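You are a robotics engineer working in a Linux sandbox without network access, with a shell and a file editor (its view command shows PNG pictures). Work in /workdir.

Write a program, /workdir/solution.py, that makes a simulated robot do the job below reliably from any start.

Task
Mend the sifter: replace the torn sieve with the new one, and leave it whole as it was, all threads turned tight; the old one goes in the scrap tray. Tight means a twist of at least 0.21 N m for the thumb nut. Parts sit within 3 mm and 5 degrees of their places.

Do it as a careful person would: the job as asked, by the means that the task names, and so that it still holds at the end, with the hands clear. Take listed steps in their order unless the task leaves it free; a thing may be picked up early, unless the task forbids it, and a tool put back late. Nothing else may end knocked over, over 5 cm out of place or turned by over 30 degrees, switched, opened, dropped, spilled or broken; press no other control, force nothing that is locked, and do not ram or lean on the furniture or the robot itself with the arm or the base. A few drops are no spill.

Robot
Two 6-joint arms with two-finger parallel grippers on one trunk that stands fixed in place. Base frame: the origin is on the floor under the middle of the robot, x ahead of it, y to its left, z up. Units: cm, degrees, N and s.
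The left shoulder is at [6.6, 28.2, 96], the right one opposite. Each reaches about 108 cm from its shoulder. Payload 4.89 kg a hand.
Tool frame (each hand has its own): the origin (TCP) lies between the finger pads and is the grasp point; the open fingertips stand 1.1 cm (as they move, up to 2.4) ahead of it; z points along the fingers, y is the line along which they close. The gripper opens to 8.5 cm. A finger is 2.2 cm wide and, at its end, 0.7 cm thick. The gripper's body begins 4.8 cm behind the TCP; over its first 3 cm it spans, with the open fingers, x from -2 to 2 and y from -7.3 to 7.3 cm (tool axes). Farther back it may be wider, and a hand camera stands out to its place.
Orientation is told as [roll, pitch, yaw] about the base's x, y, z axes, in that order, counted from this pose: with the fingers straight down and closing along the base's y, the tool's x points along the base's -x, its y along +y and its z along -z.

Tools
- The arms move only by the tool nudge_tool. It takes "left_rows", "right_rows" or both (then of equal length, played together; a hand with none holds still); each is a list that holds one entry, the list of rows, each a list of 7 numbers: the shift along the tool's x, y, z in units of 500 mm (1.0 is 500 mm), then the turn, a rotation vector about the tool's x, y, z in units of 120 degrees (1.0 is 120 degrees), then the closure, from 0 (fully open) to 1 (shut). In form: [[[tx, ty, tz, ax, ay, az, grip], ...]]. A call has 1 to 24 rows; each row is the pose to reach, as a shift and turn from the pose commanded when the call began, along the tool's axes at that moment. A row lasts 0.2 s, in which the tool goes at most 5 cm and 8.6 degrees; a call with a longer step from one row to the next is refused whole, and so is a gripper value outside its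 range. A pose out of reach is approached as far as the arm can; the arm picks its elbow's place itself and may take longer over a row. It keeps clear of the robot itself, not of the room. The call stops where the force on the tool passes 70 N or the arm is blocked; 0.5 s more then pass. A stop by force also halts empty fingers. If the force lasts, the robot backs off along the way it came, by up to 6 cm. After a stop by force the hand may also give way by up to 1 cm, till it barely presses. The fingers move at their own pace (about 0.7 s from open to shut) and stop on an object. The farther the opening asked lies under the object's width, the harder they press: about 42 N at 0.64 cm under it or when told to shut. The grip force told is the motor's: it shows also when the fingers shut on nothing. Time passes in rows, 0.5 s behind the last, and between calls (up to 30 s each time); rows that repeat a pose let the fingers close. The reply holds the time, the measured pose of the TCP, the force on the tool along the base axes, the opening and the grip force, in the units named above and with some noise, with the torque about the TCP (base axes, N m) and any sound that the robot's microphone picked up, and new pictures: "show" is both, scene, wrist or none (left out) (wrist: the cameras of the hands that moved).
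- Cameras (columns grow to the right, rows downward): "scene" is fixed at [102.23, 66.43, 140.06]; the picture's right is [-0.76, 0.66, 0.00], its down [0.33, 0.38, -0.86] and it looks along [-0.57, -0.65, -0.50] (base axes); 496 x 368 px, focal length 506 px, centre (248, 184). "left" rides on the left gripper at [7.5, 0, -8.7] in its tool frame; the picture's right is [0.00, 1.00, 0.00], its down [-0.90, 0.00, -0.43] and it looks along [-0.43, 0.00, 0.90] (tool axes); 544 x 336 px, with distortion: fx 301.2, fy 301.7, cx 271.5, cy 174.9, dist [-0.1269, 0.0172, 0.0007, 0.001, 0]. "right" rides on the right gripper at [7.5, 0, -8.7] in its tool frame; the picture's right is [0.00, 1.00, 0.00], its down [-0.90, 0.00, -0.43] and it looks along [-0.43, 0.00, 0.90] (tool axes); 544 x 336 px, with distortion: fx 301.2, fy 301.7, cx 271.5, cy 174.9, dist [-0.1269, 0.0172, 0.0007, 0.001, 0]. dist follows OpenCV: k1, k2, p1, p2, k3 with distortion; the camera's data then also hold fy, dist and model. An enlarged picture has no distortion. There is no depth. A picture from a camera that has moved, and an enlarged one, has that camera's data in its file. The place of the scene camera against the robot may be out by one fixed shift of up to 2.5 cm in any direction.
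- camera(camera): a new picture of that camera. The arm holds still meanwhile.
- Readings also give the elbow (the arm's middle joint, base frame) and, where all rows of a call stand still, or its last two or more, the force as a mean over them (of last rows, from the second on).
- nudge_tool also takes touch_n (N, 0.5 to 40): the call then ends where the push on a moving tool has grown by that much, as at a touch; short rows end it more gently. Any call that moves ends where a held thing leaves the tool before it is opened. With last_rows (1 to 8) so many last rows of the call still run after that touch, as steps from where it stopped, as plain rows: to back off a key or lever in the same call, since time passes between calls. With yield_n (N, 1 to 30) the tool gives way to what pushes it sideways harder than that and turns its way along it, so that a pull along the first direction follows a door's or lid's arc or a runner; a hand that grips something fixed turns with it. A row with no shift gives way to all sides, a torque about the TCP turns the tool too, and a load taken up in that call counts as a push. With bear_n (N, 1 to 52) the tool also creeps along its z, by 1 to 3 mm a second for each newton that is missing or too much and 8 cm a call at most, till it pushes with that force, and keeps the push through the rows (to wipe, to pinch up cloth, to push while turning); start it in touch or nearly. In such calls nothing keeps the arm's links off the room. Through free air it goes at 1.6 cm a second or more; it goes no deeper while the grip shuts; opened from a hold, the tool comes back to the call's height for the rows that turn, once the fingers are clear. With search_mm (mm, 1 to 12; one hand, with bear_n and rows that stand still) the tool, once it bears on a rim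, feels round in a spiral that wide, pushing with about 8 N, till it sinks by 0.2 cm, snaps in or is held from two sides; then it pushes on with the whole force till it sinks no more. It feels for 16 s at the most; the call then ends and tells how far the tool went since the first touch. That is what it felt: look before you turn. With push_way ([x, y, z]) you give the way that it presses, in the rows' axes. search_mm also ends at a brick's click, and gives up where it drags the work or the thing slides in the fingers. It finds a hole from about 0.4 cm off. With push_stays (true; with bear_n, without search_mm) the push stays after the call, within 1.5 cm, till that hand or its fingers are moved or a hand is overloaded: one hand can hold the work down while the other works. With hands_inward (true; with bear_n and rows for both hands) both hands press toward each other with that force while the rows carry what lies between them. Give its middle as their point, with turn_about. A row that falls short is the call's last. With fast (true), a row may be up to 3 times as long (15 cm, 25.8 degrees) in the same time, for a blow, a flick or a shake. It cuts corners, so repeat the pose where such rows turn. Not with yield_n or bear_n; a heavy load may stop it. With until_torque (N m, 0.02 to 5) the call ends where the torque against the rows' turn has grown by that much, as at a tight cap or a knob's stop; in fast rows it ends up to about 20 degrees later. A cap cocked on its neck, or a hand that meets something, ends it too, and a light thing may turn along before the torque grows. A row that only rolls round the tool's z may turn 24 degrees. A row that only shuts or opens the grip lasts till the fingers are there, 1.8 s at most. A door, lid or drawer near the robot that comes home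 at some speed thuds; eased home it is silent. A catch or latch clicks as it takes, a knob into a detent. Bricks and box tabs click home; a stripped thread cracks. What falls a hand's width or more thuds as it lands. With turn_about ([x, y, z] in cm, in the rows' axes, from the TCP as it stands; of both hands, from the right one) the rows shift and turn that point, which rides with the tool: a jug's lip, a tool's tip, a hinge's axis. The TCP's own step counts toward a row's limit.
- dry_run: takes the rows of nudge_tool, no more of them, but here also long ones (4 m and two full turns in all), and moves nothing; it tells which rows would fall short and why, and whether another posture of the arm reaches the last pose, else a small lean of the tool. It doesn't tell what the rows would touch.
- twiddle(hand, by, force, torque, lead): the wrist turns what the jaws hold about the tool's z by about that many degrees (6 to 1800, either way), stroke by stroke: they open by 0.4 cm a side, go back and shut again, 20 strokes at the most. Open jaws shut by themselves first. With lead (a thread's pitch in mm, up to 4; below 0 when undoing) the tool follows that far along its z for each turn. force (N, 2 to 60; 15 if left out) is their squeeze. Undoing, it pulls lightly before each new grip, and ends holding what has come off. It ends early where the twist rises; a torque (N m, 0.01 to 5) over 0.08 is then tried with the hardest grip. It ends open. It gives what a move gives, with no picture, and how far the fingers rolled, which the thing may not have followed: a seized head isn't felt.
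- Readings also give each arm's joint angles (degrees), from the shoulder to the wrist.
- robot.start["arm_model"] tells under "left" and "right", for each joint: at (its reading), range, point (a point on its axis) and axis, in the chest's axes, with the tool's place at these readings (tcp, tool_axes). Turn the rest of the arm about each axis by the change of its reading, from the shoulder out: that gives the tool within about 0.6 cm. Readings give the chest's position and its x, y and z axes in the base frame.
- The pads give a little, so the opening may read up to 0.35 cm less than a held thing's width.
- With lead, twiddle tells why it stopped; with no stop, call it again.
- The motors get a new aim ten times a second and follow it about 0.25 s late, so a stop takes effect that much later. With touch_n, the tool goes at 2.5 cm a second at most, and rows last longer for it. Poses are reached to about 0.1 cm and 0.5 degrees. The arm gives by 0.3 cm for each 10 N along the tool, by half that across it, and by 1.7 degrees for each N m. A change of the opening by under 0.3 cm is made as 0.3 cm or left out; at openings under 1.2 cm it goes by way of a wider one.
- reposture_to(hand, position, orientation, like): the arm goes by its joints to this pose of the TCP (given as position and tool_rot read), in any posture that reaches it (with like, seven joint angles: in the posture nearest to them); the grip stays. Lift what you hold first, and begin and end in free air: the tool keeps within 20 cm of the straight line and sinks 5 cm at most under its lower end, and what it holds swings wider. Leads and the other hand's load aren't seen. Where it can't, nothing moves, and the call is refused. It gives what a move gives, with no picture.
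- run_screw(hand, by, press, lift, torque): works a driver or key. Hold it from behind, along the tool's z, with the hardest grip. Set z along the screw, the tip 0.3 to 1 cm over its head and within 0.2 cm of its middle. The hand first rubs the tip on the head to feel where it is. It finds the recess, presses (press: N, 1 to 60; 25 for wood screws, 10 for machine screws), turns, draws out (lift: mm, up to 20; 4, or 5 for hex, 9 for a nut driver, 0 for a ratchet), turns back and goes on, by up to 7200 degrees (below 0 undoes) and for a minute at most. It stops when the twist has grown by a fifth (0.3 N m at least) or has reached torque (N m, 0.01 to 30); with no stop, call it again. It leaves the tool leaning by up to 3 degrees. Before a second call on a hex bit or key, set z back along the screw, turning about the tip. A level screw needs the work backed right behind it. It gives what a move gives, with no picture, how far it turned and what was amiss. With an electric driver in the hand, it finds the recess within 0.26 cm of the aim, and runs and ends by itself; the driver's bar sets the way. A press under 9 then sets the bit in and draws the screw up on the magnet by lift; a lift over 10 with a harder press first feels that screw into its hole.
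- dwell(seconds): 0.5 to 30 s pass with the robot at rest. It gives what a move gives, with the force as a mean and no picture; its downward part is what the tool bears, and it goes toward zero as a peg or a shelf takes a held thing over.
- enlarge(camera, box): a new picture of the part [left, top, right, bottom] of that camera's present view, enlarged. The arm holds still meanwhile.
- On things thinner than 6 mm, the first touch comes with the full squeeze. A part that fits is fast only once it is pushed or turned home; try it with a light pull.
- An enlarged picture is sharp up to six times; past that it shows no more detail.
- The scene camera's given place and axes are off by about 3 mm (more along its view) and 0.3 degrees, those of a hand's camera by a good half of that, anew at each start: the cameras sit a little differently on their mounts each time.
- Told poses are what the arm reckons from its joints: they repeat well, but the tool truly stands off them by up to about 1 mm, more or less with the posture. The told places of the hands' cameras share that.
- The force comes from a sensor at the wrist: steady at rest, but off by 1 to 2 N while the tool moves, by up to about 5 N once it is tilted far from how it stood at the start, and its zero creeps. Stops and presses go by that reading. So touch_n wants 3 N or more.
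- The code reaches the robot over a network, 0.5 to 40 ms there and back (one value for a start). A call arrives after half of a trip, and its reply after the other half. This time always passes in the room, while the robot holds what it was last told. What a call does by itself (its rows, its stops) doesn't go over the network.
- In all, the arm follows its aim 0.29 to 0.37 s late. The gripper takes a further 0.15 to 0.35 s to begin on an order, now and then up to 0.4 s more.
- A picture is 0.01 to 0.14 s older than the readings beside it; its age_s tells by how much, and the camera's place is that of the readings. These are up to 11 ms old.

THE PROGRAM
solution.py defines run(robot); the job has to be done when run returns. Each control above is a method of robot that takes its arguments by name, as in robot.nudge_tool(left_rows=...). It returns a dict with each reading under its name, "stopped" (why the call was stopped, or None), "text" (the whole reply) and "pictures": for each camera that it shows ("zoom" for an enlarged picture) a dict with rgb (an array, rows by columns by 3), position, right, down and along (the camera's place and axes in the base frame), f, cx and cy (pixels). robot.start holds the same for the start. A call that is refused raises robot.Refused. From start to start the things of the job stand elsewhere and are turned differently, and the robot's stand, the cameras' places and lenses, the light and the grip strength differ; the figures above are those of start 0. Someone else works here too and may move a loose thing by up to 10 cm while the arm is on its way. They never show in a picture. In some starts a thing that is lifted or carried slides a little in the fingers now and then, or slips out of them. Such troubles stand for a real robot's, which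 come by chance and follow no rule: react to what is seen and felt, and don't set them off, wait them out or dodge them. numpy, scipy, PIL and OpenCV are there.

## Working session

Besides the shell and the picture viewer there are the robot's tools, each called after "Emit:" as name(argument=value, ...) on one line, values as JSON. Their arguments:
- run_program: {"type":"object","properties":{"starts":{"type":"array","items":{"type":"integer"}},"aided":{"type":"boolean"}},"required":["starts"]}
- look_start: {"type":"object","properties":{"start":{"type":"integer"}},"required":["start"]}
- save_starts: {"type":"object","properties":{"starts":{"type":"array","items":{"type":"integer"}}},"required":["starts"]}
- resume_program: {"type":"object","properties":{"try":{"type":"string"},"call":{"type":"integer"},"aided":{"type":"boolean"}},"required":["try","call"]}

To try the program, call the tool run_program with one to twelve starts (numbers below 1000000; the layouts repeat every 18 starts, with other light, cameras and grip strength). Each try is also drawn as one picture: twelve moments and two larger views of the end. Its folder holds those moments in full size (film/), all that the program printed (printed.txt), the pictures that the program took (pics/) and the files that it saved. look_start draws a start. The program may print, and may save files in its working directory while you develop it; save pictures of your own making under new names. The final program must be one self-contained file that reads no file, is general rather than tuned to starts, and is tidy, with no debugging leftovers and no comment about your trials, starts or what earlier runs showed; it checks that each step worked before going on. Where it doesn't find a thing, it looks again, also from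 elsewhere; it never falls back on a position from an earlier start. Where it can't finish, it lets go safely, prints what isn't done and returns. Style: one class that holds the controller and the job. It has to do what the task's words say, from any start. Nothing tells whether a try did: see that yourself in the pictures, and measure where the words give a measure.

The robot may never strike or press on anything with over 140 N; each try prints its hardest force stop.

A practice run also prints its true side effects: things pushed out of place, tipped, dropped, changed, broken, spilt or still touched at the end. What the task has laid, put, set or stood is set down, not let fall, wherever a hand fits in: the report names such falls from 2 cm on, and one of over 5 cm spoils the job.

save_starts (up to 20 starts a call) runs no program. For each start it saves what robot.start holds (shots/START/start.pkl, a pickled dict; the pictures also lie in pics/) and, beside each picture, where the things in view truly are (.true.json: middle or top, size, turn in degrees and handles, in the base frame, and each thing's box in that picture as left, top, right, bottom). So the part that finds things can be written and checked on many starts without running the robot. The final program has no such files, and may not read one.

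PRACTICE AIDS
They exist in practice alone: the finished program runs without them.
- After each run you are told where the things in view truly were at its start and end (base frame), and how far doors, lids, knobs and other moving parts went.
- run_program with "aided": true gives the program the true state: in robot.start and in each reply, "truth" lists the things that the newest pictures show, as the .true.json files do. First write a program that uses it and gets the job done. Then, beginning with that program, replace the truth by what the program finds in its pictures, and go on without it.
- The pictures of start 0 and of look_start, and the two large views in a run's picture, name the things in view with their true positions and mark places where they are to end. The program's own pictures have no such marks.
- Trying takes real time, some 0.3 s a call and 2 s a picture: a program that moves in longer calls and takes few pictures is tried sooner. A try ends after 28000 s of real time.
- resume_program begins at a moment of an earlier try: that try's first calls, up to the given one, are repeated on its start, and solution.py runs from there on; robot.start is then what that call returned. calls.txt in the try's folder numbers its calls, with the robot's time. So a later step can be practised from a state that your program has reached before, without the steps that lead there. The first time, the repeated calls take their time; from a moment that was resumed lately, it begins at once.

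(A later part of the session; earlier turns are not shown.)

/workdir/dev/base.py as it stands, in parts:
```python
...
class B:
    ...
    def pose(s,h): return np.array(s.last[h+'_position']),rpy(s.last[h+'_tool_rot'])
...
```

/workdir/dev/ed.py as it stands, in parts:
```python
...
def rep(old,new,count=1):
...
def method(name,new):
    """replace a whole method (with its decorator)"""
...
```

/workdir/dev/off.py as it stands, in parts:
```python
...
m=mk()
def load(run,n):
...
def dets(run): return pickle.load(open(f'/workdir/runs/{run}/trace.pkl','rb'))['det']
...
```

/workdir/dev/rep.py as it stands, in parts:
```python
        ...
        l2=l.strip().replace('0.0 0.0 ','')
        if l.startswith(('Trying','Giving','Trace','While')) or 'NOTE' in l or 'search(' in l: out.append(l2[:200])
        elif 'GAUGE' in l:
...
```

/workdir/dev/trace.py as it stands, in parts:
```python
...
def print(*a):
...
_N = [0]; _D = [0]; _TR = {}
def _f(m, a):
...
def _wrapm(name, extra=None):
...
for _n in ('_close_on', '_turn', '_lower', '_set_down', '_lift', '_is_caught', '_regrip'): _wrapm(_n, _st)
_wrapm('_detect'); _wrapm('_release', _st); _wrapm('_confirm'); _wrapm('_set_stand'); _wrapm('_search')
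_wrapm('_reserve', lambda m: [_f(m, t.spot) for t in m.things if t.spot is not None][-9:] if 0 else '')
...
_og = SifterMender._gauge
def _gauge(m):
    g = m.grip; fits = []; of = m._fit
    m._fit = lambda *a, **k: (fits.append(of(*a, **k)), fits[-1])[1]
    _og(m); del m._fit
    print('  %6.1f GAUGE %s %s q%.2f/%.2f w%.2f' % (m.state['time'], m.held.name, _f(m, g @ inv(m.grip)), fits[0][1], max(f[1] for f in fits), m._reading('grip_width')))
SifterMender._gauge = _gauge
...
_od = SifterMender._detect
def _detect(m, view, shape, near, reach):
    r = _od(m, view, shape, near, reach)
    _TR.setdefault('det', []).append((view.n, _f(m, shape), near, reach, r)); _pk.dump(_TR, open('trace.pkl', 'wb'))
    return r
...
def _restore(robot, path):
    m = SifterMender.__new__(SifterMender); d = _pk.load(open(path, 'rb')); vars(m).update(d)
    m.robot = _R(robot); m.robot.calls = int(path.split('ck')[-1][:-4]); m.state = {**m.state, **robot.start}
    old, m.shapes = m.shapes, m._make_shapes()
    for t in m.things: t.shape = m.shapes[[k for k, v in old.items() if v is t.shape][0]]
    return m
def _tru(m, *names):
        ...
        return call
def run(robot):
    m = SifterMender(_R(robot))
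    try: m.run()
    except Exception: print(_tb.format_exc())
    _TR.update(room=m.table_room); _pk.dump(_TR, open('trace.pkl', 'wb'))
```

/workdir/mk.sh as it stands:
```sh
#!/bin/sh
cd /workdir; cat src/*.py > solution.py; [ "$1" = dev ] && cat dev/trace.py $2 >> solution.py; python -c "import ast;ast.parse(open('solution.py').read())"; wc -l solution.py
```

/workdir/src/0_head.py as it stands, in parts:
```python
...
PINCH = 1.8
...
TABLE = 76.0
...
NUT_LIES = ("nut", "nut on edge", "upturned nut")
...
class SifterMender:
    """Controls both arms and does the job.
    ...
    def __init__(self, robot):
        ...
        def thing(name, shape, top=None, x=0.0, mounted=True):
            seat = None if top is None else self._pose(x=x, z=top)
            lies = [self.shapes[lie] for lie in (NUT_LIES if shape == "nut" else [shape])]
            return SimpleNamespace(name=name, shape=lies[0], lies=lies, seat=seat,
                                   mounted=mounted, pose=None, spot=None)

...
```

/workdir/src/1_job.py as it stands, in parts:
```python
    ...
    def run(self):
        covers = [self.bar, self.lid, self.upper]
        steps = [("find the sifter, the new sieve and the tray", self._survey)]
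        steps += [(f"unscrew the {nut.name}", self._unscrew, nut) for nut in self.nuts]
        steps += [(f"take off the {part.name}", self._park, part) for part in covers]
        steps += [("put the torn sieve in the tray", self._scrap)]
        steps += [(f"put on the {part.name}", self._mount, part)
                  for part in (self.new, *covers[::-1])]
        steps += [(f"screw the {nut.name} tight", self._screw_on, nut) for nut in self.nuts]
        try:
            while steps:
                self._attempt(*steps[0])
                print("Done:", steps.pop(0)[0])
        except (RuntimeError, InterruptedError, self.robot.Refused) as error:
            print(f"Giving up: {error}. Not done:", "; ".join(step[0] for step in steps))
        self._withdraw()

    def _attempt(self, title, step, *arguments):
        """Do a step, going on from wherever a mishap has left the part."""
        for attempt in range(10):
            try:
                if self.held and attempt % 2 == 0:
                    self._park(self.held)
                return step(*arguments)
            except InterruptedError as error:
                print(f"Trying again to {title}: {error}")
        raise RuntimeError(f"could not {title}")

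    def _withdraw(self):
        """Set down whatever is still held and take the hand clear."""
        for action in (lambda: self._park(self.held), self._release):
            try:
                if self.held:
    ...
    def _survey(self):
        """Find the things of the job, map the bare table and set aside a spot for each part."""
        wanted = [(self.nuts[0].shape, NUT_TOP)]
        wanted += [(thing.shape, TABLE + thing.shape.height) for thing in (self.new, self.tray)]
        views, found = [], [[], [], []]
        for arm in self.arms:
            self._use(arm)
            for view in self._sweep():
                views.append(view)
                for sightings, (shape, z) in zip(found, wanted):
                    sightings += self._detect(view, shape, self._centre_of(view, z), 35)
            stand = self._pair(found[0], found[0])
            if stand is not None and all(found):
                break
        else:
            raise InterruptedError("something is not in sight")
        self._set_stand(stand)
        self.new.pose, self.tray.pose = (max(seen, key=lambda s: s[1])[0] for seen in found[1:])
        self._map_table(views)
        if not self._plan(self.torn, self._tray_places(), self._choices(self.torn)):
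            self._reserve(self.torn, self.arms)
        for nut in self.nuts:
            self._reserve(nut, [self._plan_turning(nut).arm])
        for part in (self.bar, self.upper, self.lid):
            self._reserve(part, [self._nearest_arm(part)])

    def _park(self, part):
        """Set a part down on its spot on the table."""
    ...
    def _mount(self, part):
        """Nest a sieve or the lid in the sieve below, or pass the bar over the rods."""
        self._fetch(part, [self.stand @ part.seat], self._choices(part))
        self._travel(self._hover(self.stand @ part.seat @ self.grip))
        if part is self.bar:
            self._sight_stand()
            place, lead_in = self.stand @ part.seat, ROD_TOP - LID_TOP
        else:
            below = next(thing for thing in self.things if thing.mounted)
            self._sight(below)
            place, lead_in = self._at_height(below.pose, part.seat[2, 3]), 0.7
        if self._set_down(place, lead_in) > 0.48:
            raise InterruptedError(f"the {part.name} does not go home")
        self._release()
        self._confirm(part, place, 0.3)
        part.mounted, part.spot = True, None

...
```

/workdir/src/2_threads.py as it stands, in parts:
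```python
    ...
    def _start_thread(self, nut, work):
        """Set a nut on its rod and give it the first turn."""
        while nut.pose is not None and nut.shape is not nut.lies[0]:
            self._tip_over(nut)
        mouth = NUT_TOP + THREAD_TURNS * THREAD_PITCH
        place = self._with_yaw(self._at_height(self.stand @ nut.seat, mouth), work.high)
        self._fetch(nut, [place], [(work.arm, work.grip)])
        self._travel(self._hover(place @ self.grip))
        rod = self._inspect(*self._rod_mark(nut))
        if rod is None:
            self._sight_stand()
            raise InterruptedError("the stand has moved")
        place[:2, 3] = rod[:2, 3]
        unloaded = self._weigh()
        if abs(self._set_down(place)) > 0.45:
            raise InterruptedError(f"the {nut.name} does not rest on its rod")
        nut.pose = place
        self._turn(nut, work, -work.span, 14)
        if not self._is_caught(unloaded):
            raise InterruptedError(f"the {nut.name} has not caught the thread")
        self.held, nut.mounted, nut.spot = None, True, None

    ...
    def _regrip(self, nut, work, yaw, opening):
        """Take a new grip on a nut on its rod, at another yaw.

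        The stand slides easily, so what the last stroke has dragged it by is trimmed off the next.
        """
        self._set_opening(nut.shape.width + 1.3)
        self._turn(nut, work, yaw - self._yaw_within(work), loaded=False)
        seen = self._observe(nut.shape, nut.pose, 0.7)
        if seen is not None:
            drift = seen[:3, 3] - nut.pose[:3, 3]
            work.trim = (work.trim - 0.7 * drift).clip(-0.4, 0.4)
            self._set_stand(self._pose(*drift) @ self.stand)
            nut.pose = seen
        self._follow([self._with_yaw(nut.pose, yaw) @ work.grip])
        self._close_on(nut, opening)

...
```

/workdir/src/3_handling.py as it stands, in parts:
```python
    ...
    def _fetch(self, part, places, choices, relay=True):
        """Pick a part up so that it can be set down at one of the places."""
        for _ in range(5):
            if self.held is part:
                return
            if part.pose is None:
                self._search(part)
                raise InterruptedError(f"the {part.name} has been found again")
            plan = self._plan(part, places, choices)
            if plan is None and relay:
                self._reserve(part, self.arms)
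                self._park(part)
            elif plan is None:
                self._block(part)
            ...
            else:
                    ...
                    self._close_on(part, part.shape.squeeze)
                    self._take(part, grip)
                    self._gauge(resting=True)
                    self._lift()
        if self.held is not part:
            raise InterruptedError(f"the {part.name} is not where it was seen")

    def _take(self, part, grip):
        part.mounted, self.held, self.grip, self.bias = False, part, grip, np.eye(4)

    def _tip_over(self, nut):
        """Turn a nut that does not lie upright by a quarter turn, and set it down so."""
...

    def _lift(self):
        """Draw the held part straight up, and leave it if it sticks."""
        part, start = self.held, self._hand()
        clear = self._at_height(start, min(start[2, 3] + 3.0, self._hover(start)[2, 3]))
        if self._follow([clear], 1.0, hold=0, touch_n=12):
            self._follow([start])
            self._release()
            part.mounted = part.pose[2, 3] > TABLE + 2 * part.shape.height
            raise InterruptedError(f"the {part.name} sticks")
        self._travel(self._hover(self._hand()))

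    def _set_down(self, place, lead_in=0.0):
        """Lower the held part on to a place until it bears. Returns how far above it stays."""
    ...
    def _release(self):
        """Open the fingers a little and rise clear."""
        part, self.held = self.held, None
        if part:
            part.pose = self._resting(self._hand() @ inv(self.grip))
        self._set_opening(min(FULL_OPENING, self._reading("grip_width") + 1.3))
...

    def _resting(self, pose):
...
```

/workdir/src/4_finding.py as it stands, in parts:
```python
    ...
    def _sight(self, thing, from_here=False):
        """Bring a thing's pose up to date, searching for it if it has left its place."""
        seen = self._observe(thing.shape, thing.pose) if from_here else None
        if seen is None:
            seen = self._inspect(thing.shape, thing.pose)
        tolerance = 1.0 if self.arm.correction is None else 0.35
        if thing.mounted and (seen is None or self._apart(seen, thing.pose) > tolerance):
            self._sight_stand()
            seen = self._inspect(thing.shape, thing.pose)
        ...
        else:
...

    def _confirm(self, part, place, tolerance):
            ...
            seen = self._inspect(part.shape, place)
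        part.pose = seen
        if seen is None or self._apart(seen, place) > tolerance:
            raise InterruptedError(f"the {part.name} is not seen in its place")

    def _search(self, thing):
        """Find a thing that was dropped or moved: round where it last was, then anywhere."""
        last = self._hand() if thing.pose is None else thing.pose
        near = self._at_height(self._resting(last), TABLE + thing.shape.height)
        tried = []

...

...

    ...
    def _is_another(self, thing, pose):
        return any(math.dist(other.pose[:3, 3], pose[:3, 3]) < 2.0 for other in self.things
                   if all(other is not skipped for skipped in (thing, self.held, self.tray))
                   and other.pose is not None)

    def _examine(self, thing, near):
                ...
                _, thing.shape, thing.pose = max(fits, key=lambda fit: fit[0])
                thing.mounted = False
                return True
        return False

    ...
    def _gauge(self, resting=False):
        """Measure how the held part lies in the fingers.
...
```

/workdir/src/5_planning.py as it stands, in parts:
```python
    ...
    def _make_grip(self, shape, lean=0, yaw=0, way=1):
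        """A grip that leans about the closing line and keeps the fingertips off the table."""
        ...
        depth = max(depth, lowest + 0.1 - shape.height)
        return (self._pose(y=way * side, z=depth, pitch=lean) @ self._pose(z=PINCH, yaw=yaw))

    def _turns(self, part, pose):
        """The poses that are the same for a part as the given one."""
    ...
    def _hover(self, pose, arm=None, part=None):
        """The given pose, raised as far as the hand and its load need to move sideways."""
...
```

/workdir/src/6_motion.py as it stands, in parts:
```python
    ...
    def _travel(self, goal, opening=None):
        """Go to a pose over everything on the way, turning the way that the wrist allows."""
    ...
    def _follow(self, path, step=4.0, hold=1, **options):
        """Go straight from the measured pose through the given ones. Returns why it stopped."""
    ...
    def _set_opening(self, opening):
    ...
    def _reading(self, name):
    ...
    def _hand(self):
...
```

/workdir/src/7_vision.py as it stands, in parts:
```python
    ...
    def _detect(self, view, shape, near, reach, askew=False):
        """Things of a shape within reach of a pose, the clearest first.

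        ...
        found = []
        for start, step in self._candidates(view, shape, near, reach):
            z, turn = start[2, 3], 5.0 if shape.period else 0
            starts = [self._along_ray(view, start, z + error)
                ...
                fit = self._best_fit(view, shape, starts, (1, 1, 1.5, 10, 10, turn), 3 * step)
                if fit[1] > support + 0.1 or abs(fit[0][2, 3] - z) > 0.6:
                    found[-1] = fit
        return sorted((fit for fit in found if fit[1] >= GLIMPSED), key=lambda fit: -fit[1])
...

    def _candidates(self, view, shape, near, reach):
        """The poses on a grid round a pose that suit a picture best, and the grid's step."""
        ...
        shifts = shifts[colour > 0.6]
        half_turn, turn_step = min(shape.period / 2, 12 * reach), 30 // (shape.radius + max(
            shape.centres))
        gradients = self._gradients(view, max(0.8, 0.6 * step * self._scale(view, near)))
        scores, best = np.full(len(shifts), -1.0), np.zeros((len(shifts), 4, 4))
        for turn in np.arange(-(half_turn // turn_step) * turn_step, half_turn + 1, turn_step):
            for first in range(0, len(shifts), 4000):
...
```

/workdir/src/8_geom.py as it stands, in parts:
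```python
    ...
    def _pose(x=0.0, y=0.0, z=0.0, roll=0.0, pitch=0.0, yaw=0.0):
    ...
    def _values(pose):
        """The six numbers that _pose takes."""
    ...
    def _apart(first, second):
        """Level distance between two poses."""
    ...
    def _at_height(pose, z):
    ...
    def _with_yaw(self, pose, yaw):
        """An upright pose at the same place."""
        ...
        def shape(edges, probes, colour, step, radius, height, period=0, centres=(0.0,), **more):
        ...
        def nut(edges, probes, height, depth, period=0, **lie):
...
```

```bash
cd /workdir; cat > /tmp/e.py <<'E'
import sys; sys.path.insert(0,'dev')
from ed import *
rep('mounted=mounted, pose=None, spot=None)','mounted=mounted, lost=False, pose=None, spot=None)')
method('_attempt','''
    def _attempt(self, title, step, *arguments):
        """Do a step, going on from wherever a mishap has left the part."""
        for attempt in range(12):
            try:
                for thing in self.things:
                    if thing.lost:
                        self._search(thing)
                if self.held and attempt % 2 == 0:
                    self._park(self.held)
                return step(*arguments)
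            except InterruptedError as error:
                print(f"Trying again to {title}: {error}")
        raise RuntimeError(f"could not {title}")
''')
rep('''            if part.pose is None:
                self._search(part)
                raise InterruptedError(f"the {part.name} has been found again")
''','')
rep('''                    self._take(part, grip)
                    self._gauge(resting=True)
''','''                    self._take(part, grip)
                    self._gauge(resting=part.mounted or math.isclose(
                        part.pose[2, 3], TABLE + part.shape.height))
''')
rep('part.mounted, self.held, self.grip, self.bias = False, part, grip, np.eye(4)','self.held, self.grip, self.bias = part, grip, np.eye(4)')
method('_lift','''
    def _lift(self):
        """Draw the held part straight up, and leave it if it sticks."""
        part, start = self.held, self._hand()
        clear = self._at_height(start, min(start[2, 3] + 3.0, self._hover(start)[2, 3]))
        if self._follow([clear], 1.0, hold=0, touch_n=12):
            self._follow([start])
            self._release()
            raise InterruptedError(f"the {part.name} sticks")
        part.mounted = False
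        self._travel(self._hover(self._hand()))
''')
rep('''                part, self.held = self.held, None
                part.pose = None
                raise InterruptedError(f"the {part.name} has slipped out of the fingers")''','''                part, self.held = self.held, None
                part.pose, part.mounted, part.lost = self._hand(), False, True
                raise InterruptedError(f"the {part.name} has slipped out of the fingers")''')
rep('''        last = self._hand() if thing.pose is None else thing.pose
        near = self._at_height(self._resting(last), TABLE + thing.shape.height)''','''        near = self._at_height(self._resting(thing.pose), TABLE + thing.shape.height)''')
rep('''                thing.mounted = False
                return True''','''                thing.lost = False
                return True''')
rep('''                   if all(other is not skipped for skipped in (thing, self.held, self.tray))
                   and other.pose is not None)''','''                   if all(other is not skipped for skipped in (thing, self.held, self.tray)))''')
rep('''        if seen is not None:
            thing.pose = seen
        elif thing.mounted:
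            raise InterruptedError(f"the {thing.name} is not seen on the stand")
        else:
            self._search(thing)
''','''        if seen is None:
            thing.lost = not thing.mounted
            raise InterruptedError(f"the {thing.name} is not where it was")
        thing.pose = seen
''')
rep('''"""Bring a thing's pose up to date, searching for it if it has left its place."""''','''"""Bring a thing's pose up to date."""''')
rep('''        part.pose = seen
        if seen is None or self._apart(seen, place) > tolerance:
''','''        part.pose, part.lost = place if seen is None else seen, seen is None
        if seen is None or self._apart(seen, place) > tolerance:
''')
rep('while nut.pose is not None and nut.shape is not nut.lies[0]:','while nut.shape is not nut.lies[0]:')
method('_choices','''
    def _choices(self, part, steepest=35):
        """The arms and grips that may be used on a part: upright, or leaning for more reach."""
        leans = [lean for lean in (0, 8, -8, 16, -16, 25, -25, 35, -35) if abs(lean) <= steepest]
        return [(arm, self._make_grip(part.shape, lean, yaw, way)) for lean in leans
                for arm in self.arms for yaw in (0, 180)
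                for way in ((1, -1) if part.shape.pinch[0] else (1,))]
''')
rep('self._fetch(part, [self.stand @ part.seat], self._choices(part))','self._fetch(part, [self.stand @ part.seat], self._choices(part, 8))')
rep('''        return (self._pose(y=way * side, z=depth, pitch=lean) @ self._pose(z=PINCH, yaw=yaw))''','''        return self._pose(y=way * side, z=depth, pitch=lean) @ self._pose(z=PINCH, yaw=yaw)''')
rep('''        for start, step in self._candidates(view, shape, near, reach):
''','''        for start, step in self._candidates(view, shape, near, reach, 180 if askew else 6 * reach):
''')
rep('def _candidates(self, view, shape, near, reach):','def _candidates(self, view, shape, near, reach, swivel):')
rep('''        half_turn, turn_step = min(shape.period / 2, 12 * reach), 30 // (shape.radius + max(
            shape.centres))
''','''        turn_step = 30 // (shape.radius + max(shape.centres))
        turns = min(shape.period / 2, swivel) // turn_step
''')
rep('for turn in np.arange(-(half_turn // turn_step) * turn_step, half_turn + 1, turn_step):','for turn in np.arange(-turns, turns + 1) * turn_step:')
rep('''                if fit[1] > support + 0.1 or abs(fit[0][2, 3] - z) > 0.6:
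''','''                if fit[1] > support + (0.0 if abs(fit[0][2, 3] - z) > 0.5 else 0.1):
''')
E
python /tmp/e.py; grep -n "pose is None\|pose is not None" src/*.py; python - <<'E'
import sys; sys.path.insert(0,'dev')
from off import *
m.arm=SimpleNamespace(correction=np.eye(4))
def test(run,ns_):
    D={d[0]:d for d in dets(run)}
    for n in ns_:
        if n not in D or D[n][1]!='nut' or not D[n][4]: continue
        v=load(run,n); near=D[n][4][0][0]; 
        if near[2,3]>80: continue
        out=[]; t=time.time()
        for k in ('nut','nut on edge','upturned nut'):
            s=m.shapes[k]; r=m._detect(v,s,m._at_height(near,76+s.height),2.0,True)
            out.append('%s %s'%(k[:6],r and (m._values(r[0][0]).round(1)[2:5].tolist(),round(r[0][1],2))))
        print(run,n,out,round(time.time()-t,1))
test('015_start109',[21,22,23,29,31,93,94])
for r in ('020_start1082','020_start1086'): test(r,range(0,100))
E
```

```text
src/4_finding.py:129:                z = (thing.seat if thing.pose is None else thing.pose)[2, 3]
src/5_planning.py:67:        where = (self.stand if thing.mounted or thing.pose is None else thing.pose)[:2, 3]
src/5_planning.py:75:                 for pose in (other.pose, other.spot) if pose is not None]
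src/5_planning.py:138:                   if other is not part and other is not self.tray and other.pose is not None
015_start109 21 ['nut ([77.6, 0.0, 0.0], np.float64(1.0))', 'nut on []', 'upturn ([77.6, 0.0, 0.0], np.float64(1.0))'] 0.4
015_start109 22 ['nut ([77.6, 0.0, 0.0], np.float64(1.0))', 'nut on ([79.0, 0.0, 0.0], np.float64(0.63))', 'upturn ([77.6, 0.0, 0.0], np.float64(1.0))'] 0.9
015_start109 23 ['nut ([77.6, 0.0, 0.0], np.float64(1.0))', 'nut on ([79.0, 0.0, 0.0], np.float64(0.63))', 'upturn ([77.6, 0.0, 0.0], np.float64(1.0))'] 0.6
015_start109 29 ['nut ([77.6, 0.0, 0.0], np.float64(0.91))', 'nut on ([78.7, 2.2, 7.6], np.float64(0.71))', 'upturn ([77.6, 0.0, 0.0], np.float64(0.99))'] 1.8
015_start109 31 ['nut ([77.6, 0.0, 0.0], np.float64(0.86))', 'nut on ([78.2, 0.2, 24.6], np.float64(0.61))', 'upturn ([77.6, 0.0, 0.0], np.float64(1.0))'] 1.8
015_start109 93 ['nut ([77.6, 0.0, 0.0], np.float64(0.87))', 'nut on ([78.4, 3.2, -25.9], np.float64(0.87))', 'upturn ([77.6, 0.0, 0.0], np.float64(1.0))'] 0.8
015_start109 94 ['nut ([77.6, 0.0, 0.0], np.float64(0.86))', 'nut on ([78.5, 2.8, -25.1], np.float64(0.83))', 'upturn ([77.6, 0.0, 0.0], np.float64(1.0))'] 0.8
020_start1082 22 ['nut ([77.6, 0.0, 0.0], np.float64(1.0))', 'nut on ([79.0, 0.0, 0.0], np.float64(0.59))', 'upturn ([77.5, -0.2, -15.6], np.float64(0.64))'] 0.9
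020_start1082 32 ['nut ([77.6, 0.0, 0.0], np.float64(1.0))', 'nut on ([78.9, -0.3, -6.1], np.float64(0.69))', 'upturn ([77.2, 0.0, -20.6], np.float64(0.59))'] 0.7
020_start1082 71 ['nut ([77.6, 0.0, 0.0], np.float64(0.99))', 'nut on ([79.0, 0.0, 0.0], np.float64(0.58))', 'upturn []'] 1.1
020_start1082 86 ['nut ([77.6, 0.0, 0.0], np.float64(0.93))', 'nut on []', 'upturn ([77.6, 0.0, 0.0], np.float64(0.62))'] 0.3
020_start1082 87 ['nut ([77.6, 0.0, 0.0], np.float64(0.99))', 'nut on ([79.2, -0.9, -19.7], np.float64(0.6))', 'upturn ([77.6, 0.0, 0.0], np.float64(0.62))'] 0.6
020_start1082 88 ['nut ([77.6, 0.0, 0.0], np.float64(1.0))', 'nut on ([78.8, 6.4, -8.5], np.float64(0.73))', 'upturn []'] 0.6
020_start1086 22 ['nut ([77.6, 0.0, 0.0], np.float64(1.0))', 'nut on []', 'upturn []'] 0.9
020_start1086 32 ['nut ([77.6, 0.0, 0.0], np.float64(1.0))', 'nut on ([78.7, 0.4, -12.5], np.float64(0.73))', 'upturn ([77.6, 0.7, -14.9], np.float64(0.64))'] 0.6
020_start1086 83 ['nut ([77.6, 0.0, 0.0], np.float64(0.99))', 'nut on ([79.9, 5.6, -8.9], np.float64(0.68))', 'upturn []'] 0.7
020_start1086 95 ['nut ([77.6, 0.0, 0.0], np.float64(1.0))', 'nut on ([79.0, 2.5, -12.7], np.float64(0.71))', 'upturn ([77.7, 0.4, -14.8], np.float64(0.64))'] 0.6
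```

```bash
cd /workdir; python - <<'E'
import re
s=open('dev/trace.py').read()
s=s.replace("""    for t in m.things: t.shape = m.shapes[[k for k, v in old.items() if v is t.shape][0]]
""","""    m.bias = np.eye(4)
    for t in m.things:
        k = [k for k, v in old.items() if v is t.shape][0]; t.shape = m.shapes[k]; t.lost = False
        t.lies = [m.shapes[n] for n in (NUT_LIES if 'nut' in k else [k])]
""")
s=s.replace("""def _gauge(m):
    g = m.grip; fits = []; of = m._fit
    m._fit = lambda *a, **k: (fits.append(of(*a, **k)), fits[-1])[1]
    _og(m); del m._fit
    print('  %6.1f GAUGE %s %s q%.2f/%.2f w%.2f' % (m.state['time'], m.held.name, _f(m, g @ inv(m.grip)), fits[0][1], max(f[1] for f in fits), m._reading('grip_width')))""","""def _gauge(m, resting=False):
    g = m.grip; fits = []; of = m._fit
    m._fit = lambda *a, **k: (fits.append(of(*a, **k)), fits[-1])[1]
    _og(m, resting); del m._fit
    print('  %6.1f GAUGE %s %s q%.2f/%.2f w%.2f v%d %s' % (m.state['time'], m.held.name, _f(m, g @ inv(m.grip)), fits[0][1], max(f[1] for f in fits), m._reading('grip_width'), _N[0] - 1, 'bias' + _f(m, m.bias) if resting else ''))""")
s=s.replace("""def _detect(m, view, shape, near, reach):
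    r = _od(m, view, shape, near, reach)""","""def _detect(m, view, shape, near, reach, askew=False):
    r = _od(m, view, shape, near, reach, askew)""")
s=s.replace("_wrapm('_search')","_wrapm('_tip_over')")
s=s.replace("def run(robot):","""_os = SifterMender._search
def _search(m, t):
    k = {'cla': 'clamp', 'lid': 'sieve lid', 'tor': 'torn', 'upp': 'red', 'new': 'new', 'scr': 'tray'}.get(t.name[:3], 'nut'); t0 = _tm.time(); n0 = _N[0]
    try: _os(m, t)
    finally: print('  FOUND' if not t.lost else '  NOTFOUND', t.name, _f(m, t.shape), _f(m, t.pose), 'views %d-%d' % (n0, _N[0] - 1), '%.0fs' % (_tm.time() - t0), _tru(m, k) if 'truth' in _TR else '')
SifterMender._search = _search
def run(robot):""")
open('dev/trace.py','w').write(s)
s=open('dev/rep.py').read()
s=s.replace("or 'search(' in l","or 'FOUND' in l or 'DROP' in l or 'tip_over' in l").replace("elif ' detect(' in l and not re.search(r' (35|16|14|9)\\) ->',l):","elif ' detect(' in l and not re.search(r' (35|16|14|9|True)\\) ->',l):")
open('dev/rep.py','w').write(s)
E
grep CK runs/020_start1082/log.txt; cat > dev/x.py <<'E'

def run(robot):
    m = _restore(robot, '/workdir/runs/020_start1082/ck335.pkl')
    rng = np.random.default_rng(1); nut = m.nuts[0]
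    def step(k):
        while nut.shape is not nut.lies[0]: m._tip_over(nut)
        m._fetch(nut, m._turns(nut, nut.pose), m._choices(nut))
        spot = m._with_yaw(nut.spot, m._values(m._hand())[5])
        m._travel(m._pose(z=rng.uniform(4, 14)) @ spot @ m._pose(pitch=rng.uniform(15, 55)) @ m.grip)
        print('  DROP', k); done.append(k)
        m._set_opening(4.5)
    done = []
    try:
        for k in range(8):
            m._attempt('drop', lambda: k in done or step(k))
        m._attempt('screw', m._screw_on, nut)
    except Exception: print(_tb.format_exc())
    _pk.dump(_TR, open('trace.pkl', 'wb'))
E
```

```text
  CK 0 find the sifter, the new sieve and the tray
  CK 13 unscrew the first nut
  CK 98 unscrew the second nut
  CK 167 take off the clamp bar
  CK 184 take off the lid
  CK 202 take off the upper sieve
  CK 220 put the torn sieve in the tray
  CK 240 put on the new sieve
  CK 262 put on the upper sieve
  CK 283 put on the lid
  CK 304 put on the clamp bar
  CK 328 screw the first nut tight
  CK 401 screw the second nut tight
```

```bash
cd /workdir && ls && ls dev src && cat mk.sh && cat dev/x.py && wc -l src/*.py
```

```text
dev
lg.sh
mk.sh
mont.py
pics
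runs
shots
solution.py
src
start0
summ.py
dev:
a1.py
a2.py
a3.py
a4.py
base.py
crop.py
cs.py
e1.py
e2.py
e3.py
e4.py
e5.py
e6.py
e7.py
ed.py
evalg.py
kin.py
mock.py
off.py
redo.py
rep.py
show.py
t1.py
tops.py
trace.py
tt.py
x.py
x_nest.py

src:
0_head.py
1_job.py
2_threads.py
3_handling.py
4_finding.py
5_planning.py
6_motion.py
7_vision.py
8_geom.py
#!/bin/sh
cd /workdir; cat src/*.py > solution.py; [ "$1" = dev ] && cat dev/trace.py $2 >> solution.py; python -c "import ast;ast.parse(open('solution.py').read())"; wc -l solution.py

def run(robot):
    m = _restore(robot, '/workdir/runs/020_start1082/ck335.pkl')
    rng = np.random.default_rng(1); nut = m.nuts[0]
    def step(k):
        while nut.shape is not nut.lies[0]: m._tip_over(nut)
        m._fetch(nut, m._turns(nut, nut.pose), m._choices(nut))
        spot = m._with_yaw(nut.spot, m._values(m._hand())[5])
        m._travel(m._pose(z=rng.uniform(4, 14)) @ spot @ m._pose(pitch=rng.uniform(15, 55)) @ m.grip)
        print('  DROP', k); done.append(k)
        m._set_opening(4.5)
    done = []
    try:
        for k in range(8):
            m._attempt('drop', lambda: k in done or step(k))
        m._attempt('screw', m._screw_on, nut)
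    except Exception: print(_tb.format_exc())
    _pk.dump(_TR, open('trace.pkl', 'wb'))
  102 src/0_head.py
  136 src/1_job.py
  110 src/2_threads.py
  110 src/3_handling.py
  220 src/4_finding.py
  211 src/5_planning.py
   69 src/6_motion.py
  208 src/7_vision.py
  107 src/8_geom.py
 1273 total
```

```bash
cd /workdir && cat src/0_head.py src/1_job.py src/2_threads.py
```

```text
"""Mend the sifter: take it apart, scrap the torn sieve and rebuild it with the new one.

Lengths are in cm and angles in degrees. Poses are 4 x 4 matrices in the base frame. A part's
origin is the middle of its top. A hand's origin is its TCP, with z from the fingers up to the
wrist, y along the closing line and x away from the camera. A grip is the hand's pose in the
frame of the part. One arm works at a time while the other waits at its side.
"""
import itertools
import math
from types import SimpleNamespace

import cv2
import numpy as np
from numpy.linalg import inv, norm
from scipy.optimize import least_squares
from scipy.spatial.transform import Rotation

# The robot.
TOOL_AXES = np.diag([-1.0, 1.0, -1.0, 1.0])
UPPER_ARM, FOREARM, ARM_OFFSET, WRIST_LINK, HAND_LENGTH = 42.5, 39.2, 13.3, 10.0, 24.2
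WRIST_RANGE = 168.0
EASY_REACH = 86.0
FULL_OPENING = 8.5
FINGERTIP, FINGER_WIDTH = 2.5, 2.2
PINCH = 1.8

# The sifter, and the table that it stands on.
TABLE = 76.0
ROD_OFFSET = 8.0
ROD_TOP = TABLE + 20.0
NUT_TOP = TABLE + 20.7
BAR_TOP = TABLE + 19.1
LID_TOP = TABLE + 17.7
TOP_RIM = TABLE + 15.3
SIEVE_STEP = 3.2
TRAY_FLOOR = TABLE + 0.4
THREAD_PITCH = 0.125
THREAD_TURNS = 6.2
SEAT_TORQUE, TIGHT_TORQUE = 0.12, 0.31

# The ways that a dropped nut may lie, each a quarter turn on from the one before.
NUT_LIES = ("nut", "nut on edge", "upturned nut")

# Colours as lowest and highest hue, saturation and value.
GREY = ((-180, 0.0, 0.1), (180, 0.25, 1.0))
DULL = ((-180, 0.0, 0.2), (180, 0.45, 1.0))
PALE = ((15, 0.1, 0.45), (65, 0.6, 1.0))
RED = ((-25, 0.25, 0.2), (14, 1.0, 1.0))
WOOD = ((15, 0.3, 0.12), (45, 0.9, 1.0))

# The share of a thing's outline that a picture has to bear out.
GLIMPSED, CLEARLY_SEEN, BEYOND_DOUBT = 0.55, 0.65, 0.76

# The rolls and pitches from which a thing that may lie askew is fitted.
TILTS = ((0, 0), (15, 0), (-15, 0), (0, 15), (0, -15))

# The map of the table: its corner and its size, in cells of 1 cm.
MAP_CORNER, MAP_SIZE = (10, -90), (120, 180)


class SifterMender:
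    """Controls both arms and does the job.

    A step that is worth another go raises InterruptedError; RuntimeError ends the job.
    """

    def __init__(self, robot):
        self.robot = robot
        self.state = robot.start
        self.shapes = self._make_shapes()
        self.arms = [self._make_arm("left", 1), self._make_arm("right", -1)]
        self.arm = self.arms[1]
        self.held = self.grip = self.bias = None
        self.stand = self.table_room = None

        def thing(name, shape, top=None, x=0.0, mounted=True):
            seat = None if top is None else self._pose(x=x, z=top)
            lies = [self.shapes[lie] for lie in (NUT_LIES if shape == "nut" else [shape])]
            return SimpleNamespace(name=name, shape=lies[0], lies=lies, seat=seat,
                                   mounted=mounted, lost=False, pose=None, spot=None)

        self.nuts = [thing("first nut", "nut", NUT_TOP, -ROD_OFFSET),
                     thing("second nut", "nut", NUT_TOP, ROD_OFFSET)]
        self.bar = thing("clamp bar", "bar", BAR_TOP)
        self.lid = thing("lid", "lid", LID_TOP)
        self.upper = thing("upper sieve", "sieve", TOP_RIM)
        self.torn = thing("torn sieve", "torn sieve", TOP_RIM - SIEVE_STEP)
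        self.lower = thing("lower sieve", "sieve", TOP_RIM - 2 * SIEVE_STEP)
        self.new = thing("new sieve", "sieve", TOP_RIM - SIEVE_STEP, mounted=False)
        self.tray = thing("scrap tray", "tray", mounted=False)
        self.things = [*self.nuts, self.bar, self.lid, self.upper, self.torn, self.new,
                       self.lower, self.tray]

    def _make_arm(self, name, side):
        start, chest = self.state, np.array(self.state["chest axes"]).T
        hand = self._pose(*start[f"{name}_position"], *start[f"{name}_tool_rot"])
        base = start["chest position"] + chest @ start["arm_model"][name]["point"][0]
        return SimpleNamespace(
            name=name, side=side, base=base, opening=FULL_OPENING, lens=start["pictures"][name],
            mount=inv(hand) @ self._camera_pose(start["pictures"][name]), correction=None,
            home=self._pose(*base + (36, 6 * side, 24)))

    # ---- The job

    def run(self):
        covers = [self.bar, self.lid, self.upper]
        steps = [("find the sifter, the new sieve and the tray", self._survey)]
        steps += [(f"unscrew the {nut.name}", self._unscrew, nut) for nut in self.nuts]
        steps += [(f"take off the {part.name}", self._park, part) for part in covers]
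        steps += [("put the torn sieve in the tray", self._scrap)]
        steps += [(f"put on the {part.name}", self._mount, part)
                  for part in (self.new, *covers[::-1])]
        steps += [(f"screw the {nut.name} tight", self._screw_on, nut) for nut in self.nuts]
        try:
            while steps:
                self._attempt(*steps[0])
                print("Done:", steps.pop(0)[0])
        except (RuntimeError, InterruptedError, self.robot.Refused) as error:
            print(f"Giving up: {error}. Not done:", "; ".join(step[0] for step in steps))
        self._withdraw()

    def _attempt(self, title, step, *arguments):
        """Do a step, going on from wherever a mishap has left the part."""
        for attempt in range(12):
            try:
                for thing in self.things:
                    if thing.lost:
                        self._search(thing)
                if self.held and attempt % 2 == 0:
                    self._park(self.held)
                return step(*arguments)
            except InterruptedError as error:
                print(f"Trying again to {title}: {error}")
        raise RuntimeError(f"could not {title}")

    def _withdraw(self):
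        """Set down whatever is still held and take the hand clear."""
        for action in (lambda: self._park(self.held), self._release):
            try:
                if self.held:
                    action()
            except (RuntimeError, InterruptedError, self.robot.Refused) as error:
                print("While letting go:", error)
        try:
            self._travel(self.arm.home)
        except (InterruptedError, self.robot.Refused) as error:
            print("While withdrawing:", error)

    def _survey(self):
        """Find the things of the job, map the bare table and set aside a spot for each part."""
        wanted = [(self.nuts[0].shape, NUT_TOP)]
        wanted += [(thing.shape, TABLE + thing.shape.height) for thing in (self.new, self.tray)]
        views, found = [], [[], [], []]
        for arm in self.arms:
            self._use(arm)
            for view in self._sweep():
                views.append(view)
                for sightings, (shape, z) in zip(found, wanted):
                    sightings += self._detect(view, shape, self._centre_of(view, z), 35)
            stand = self._pair(found[0], found[0])
            if stand is not None and all(found):
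                break
        else:
            raise InterruptedError("something is not in sight")
        self._set_stand(stand)
        self.new.pose, self.tray.pose = (max(seen, key=lambda s: s[1])[0] for seen in found[1:])
        self._map_table(views)
        if not self._plan(self.torn, self._tray_places(), self._choices(self.torn)):
            self._reserve(self.torn, self.arms)
        for nut in self.nuts:
            self._reserve(nut, [self._plan_turning(nut).arm])
        for part in (self.bar, self.upper, self.lid):
            self._reserve(part, [self._nearest_arm(part)])

    def _park(self, part):
        """Set a part down on its spot on the table."""
        if part.spot is None:
            self._reserve(part, [self.arm if self.held else self._nearest_arm(part)])
        places = self._turns(part, self._at_height(part.spot, TABLE + part.shape.height))
        self._fetch(part, places, self._choices(part), relay=False)
        score, place = self._easiest(self.arm, part, self.grip, places)
        if score == -math.inf or self._set_down(place) > 1.0:
            self._block(part)
            raise InterruptedError(f"the spot for the {part.name} is not free")
        self._release()
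        self._confirm(part, place, 1.5)

    def _scrap(self):
        torn, tray = self.torn, self.tray
        self._fetch(torn, self._tray_places(), self._choices(torn))
        self._sight(tray)
        score, place = self._easiest(self.arm, torn, self.grip, self._tray_places())
        if score == -math.inf or self._set_down(place) > 0.8:
            raise InterruptedError("the sieve does not reach the floor of the tray")
        self._release()
        torn.spot = None
        self._confirm(torn, place, 1.5)

    def _tray_places(self):
        height = TRAY_FLOOR + self.torn.shape.height
        return self._turns(self.torn, self._at_height(self.tray.pose, height))

    def _mount(self, part):
        """Nest a sieve or the lid in the sieve below, or pass the bar over the rods."""
        self._fetch(part, [self.stand @ part.seat], self._choices(part, 8))
        self._travel(self._hover(self.stand @ part.seat @ self.grip))
        if part is self.bar:
            self._sight_stand()
            place, lead_in = self.stand @ part.seat, ROD_TOP - LID_TOP
        else:
            below = next(thing for thing in self.things if thing.mounted)
            self._sight(below)
            place, lead_in = self._at_height(below.pose, part.seat[2, 3]), 0.7
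        if self._set_down(place, lead_in) > 0.48:
            raise InterruptedError(f"the {part.name} does not go home")
        self._release()
        self._confirm(part, place, 0.3)
        part.mounted, part.spot = True, None

    def _unscrew(self, nut):
        if nut.mounted:
            work = self._plan_turning(nut)
            self._surround(nut, work, work.low)
            self._run_off(nut, work)
        self._park(nut)

    def _screw_on(self, nut):
        work = self._plan_turning(nut)
        if nut.mounted:
            self._surround(nut, work, work.high)
        else:
            self._start_thread(nut, work)
        tight = self._run_on(nut, work)
        self._release()
        if not tight:
            self._unscrew(nut)
            raise InterruptedError(f"the {nut.name} does not tighten on the bar")

    # ---- Threads

    def _surround(self, nut, work, yaw):
        """Bring the open fingers round a nut on its rod."""
        self._use(work.arm)
        for _ in range(3):
            nut.pose = self._with_yaw(nut.pose, yaw)
            if self._reach_for(nut, work.grip):
                return
        raise InterruptedError(f"the {nut.name} keeps moving")

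    def _start_thread(self, nut, work):
        """Set a nut on its rod and give it the first turn."""
        while nut.shape is not nut.lies[0]:
            self._tip_over(nut)
        mouth = NUT_TOP + THREAD_TURNS * THREAD_PITCH
        place = self._with_yaw(self._at_height(self.stand @ nut.seat, mouth), work.high)
        self._fetch(nut, [place], [(work.arm, work.grip)])
        self._travel(self._hover(place @ self.grip))
        rod = self._inspect(*self._rod_mark(nut))
        if rod is None:
            self._sight_stand()
            raise InterruptedError("the stand has moved")
        place[:2, 3] = rod[:2, 3]
        unloaded = self._weigh()
        if abs(self._set_down(place)) > 0.45:
            raise InterruptedError(f"the {nut.name} does not rest on its rod")
        nut.pose = place
        self._turn(nut, work, -work.span, 14)
        if not self._is_caught(unloaded):
            raise InterruptedError(f"the {nut.name} has not caught the thread")
        self.held, nut.mounted, nut.spot = None, True, None

    def _run_off(self, nut, work):
        """Undo a nut stroke by stroke, until it comes away with a light pull."""
        unloaded = self._weigh()
        self._close_on(nut, 0.0)
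        for _ in range(math.ceil((THREAD_TURNS + 2) * 360 / work.span)):
            self._turn(nut, work, work.span)
            if not self._is_caught(unloaded):
                self._take(nut, work.grip)
                return self._lift()
            self._regrip(nut, work, work.low, nut.shape.squeeze)
        self._release()
        raise InterruptedError(f"the {nut.name} does not come off")

    def _run_on(self, nut, work):
        """Run a nut down its thread, slowly over the last turn. Tells if it is tight on the bar."""
        while (to_go := (nut.pose[2, 3] - NUT_TOP) / THREAD_PITCH * 360) > -720:
            self._regrip(nut, work, work.high, nut.shape.squeeze)
            angle, rate = (min(work.span, to_go - 200), 23) if to_go > 260 else (work.span, 6)
            if self._turn(nut, work, -angle, rate, until_torque=SEAT_TORQUE):
                self._regrip(nut, work, min(self._yaw_within(work) + 90, work.high), 0.0)
                if self._turn(nut, work, -47, 2, until_torque=TIGHT_TORQUE):
                    return nut.pose[2, 3] < NUT_TOP + 0.28
        return False

    def _turn(self, nut, work, angle, rate=23, loaded=True, **options):
        """Turn the hand about a nut's axis. Tells if the twist stopped it.

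        With the nut in the fingers, the hand follows the thread and applies the trim.
        """
        grip = self.grip if self.held else work.grip
        if not np.allclose(grip[:2, 2:], 0):
            rate = min(rate, 8)
        hand, lead = self._hand(), loaded * THREAD_PITCH / 360
        trim = loaded * work.trim @ hand[:3, :3] / work.span
        stopped = self._play(
            [self._pose(*trim * abs(a)) @ inv(grip) @ self._pose(z=lead * a, yaw=a) @ grip
             for a in np.linspace(0, angle, int(abs(angle) // rate) + 2)[1:]], **options)
        if stopped and "torque" not in stopped:
            self._release()
            raise InterruptedError(stopped)
        sign, change = math.copysign(1, angle), self._values(self._hand()) - self._values(hand)
        nut.pose = self._pose(z=lead * sign * ((sign * change[5] + 15) % 360 - 15)) @ nut.pose
        return bool(stopped)

    def _regrip(self, nut, work, yaw, opening):
        """Take a new grip on a nut on its rod, at another yaw.

        The stand slides easily, so what the last stroke has dragged it by is trimmed off the next.
        """
        self._set_opening(nut.shape.width + 1.3)
        self._turn(nut, work, yaw - self._yaw_within(work), loaded=False)
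        seen = self._observe(nut.shape, nut.pose, 0.7)
        if seen is not None:
            drift = seen[:3, 3] - nut.pose[:3, 3]
            work.trim = (work.trim - 0.7 * drift).clip(-0.4, 0.4)
            self._set_stand(self._pose(*drift) @ self.stand)
            nut.pose = seen
        self._follow([self._with_yaw(nut.pose, yaw) @ work.grip])
        self._close_on(nut, opening)

    def _yaw_within(self, work):
        middle = (work.low + work.high) / 2
        return middle + self._wrap(self._values(self._hand())[5] - middle)

    def _is_caught(self, unloaded):
        """Whether the thread holds the gripped nut against a light pull."""
        for _ in range(3):
            self._follow([self._pose(z=0.15) @ self._hand()], hold=3)
            if self._reading("mean force")[2] < unloaded - 3.0:
                return True
        return False

    def _weigh(self):
        """The upward force that the wrist reads at rest."""
        self._play([np.eye(4)] * 3)
        return self._reading("mean force")[2]
```

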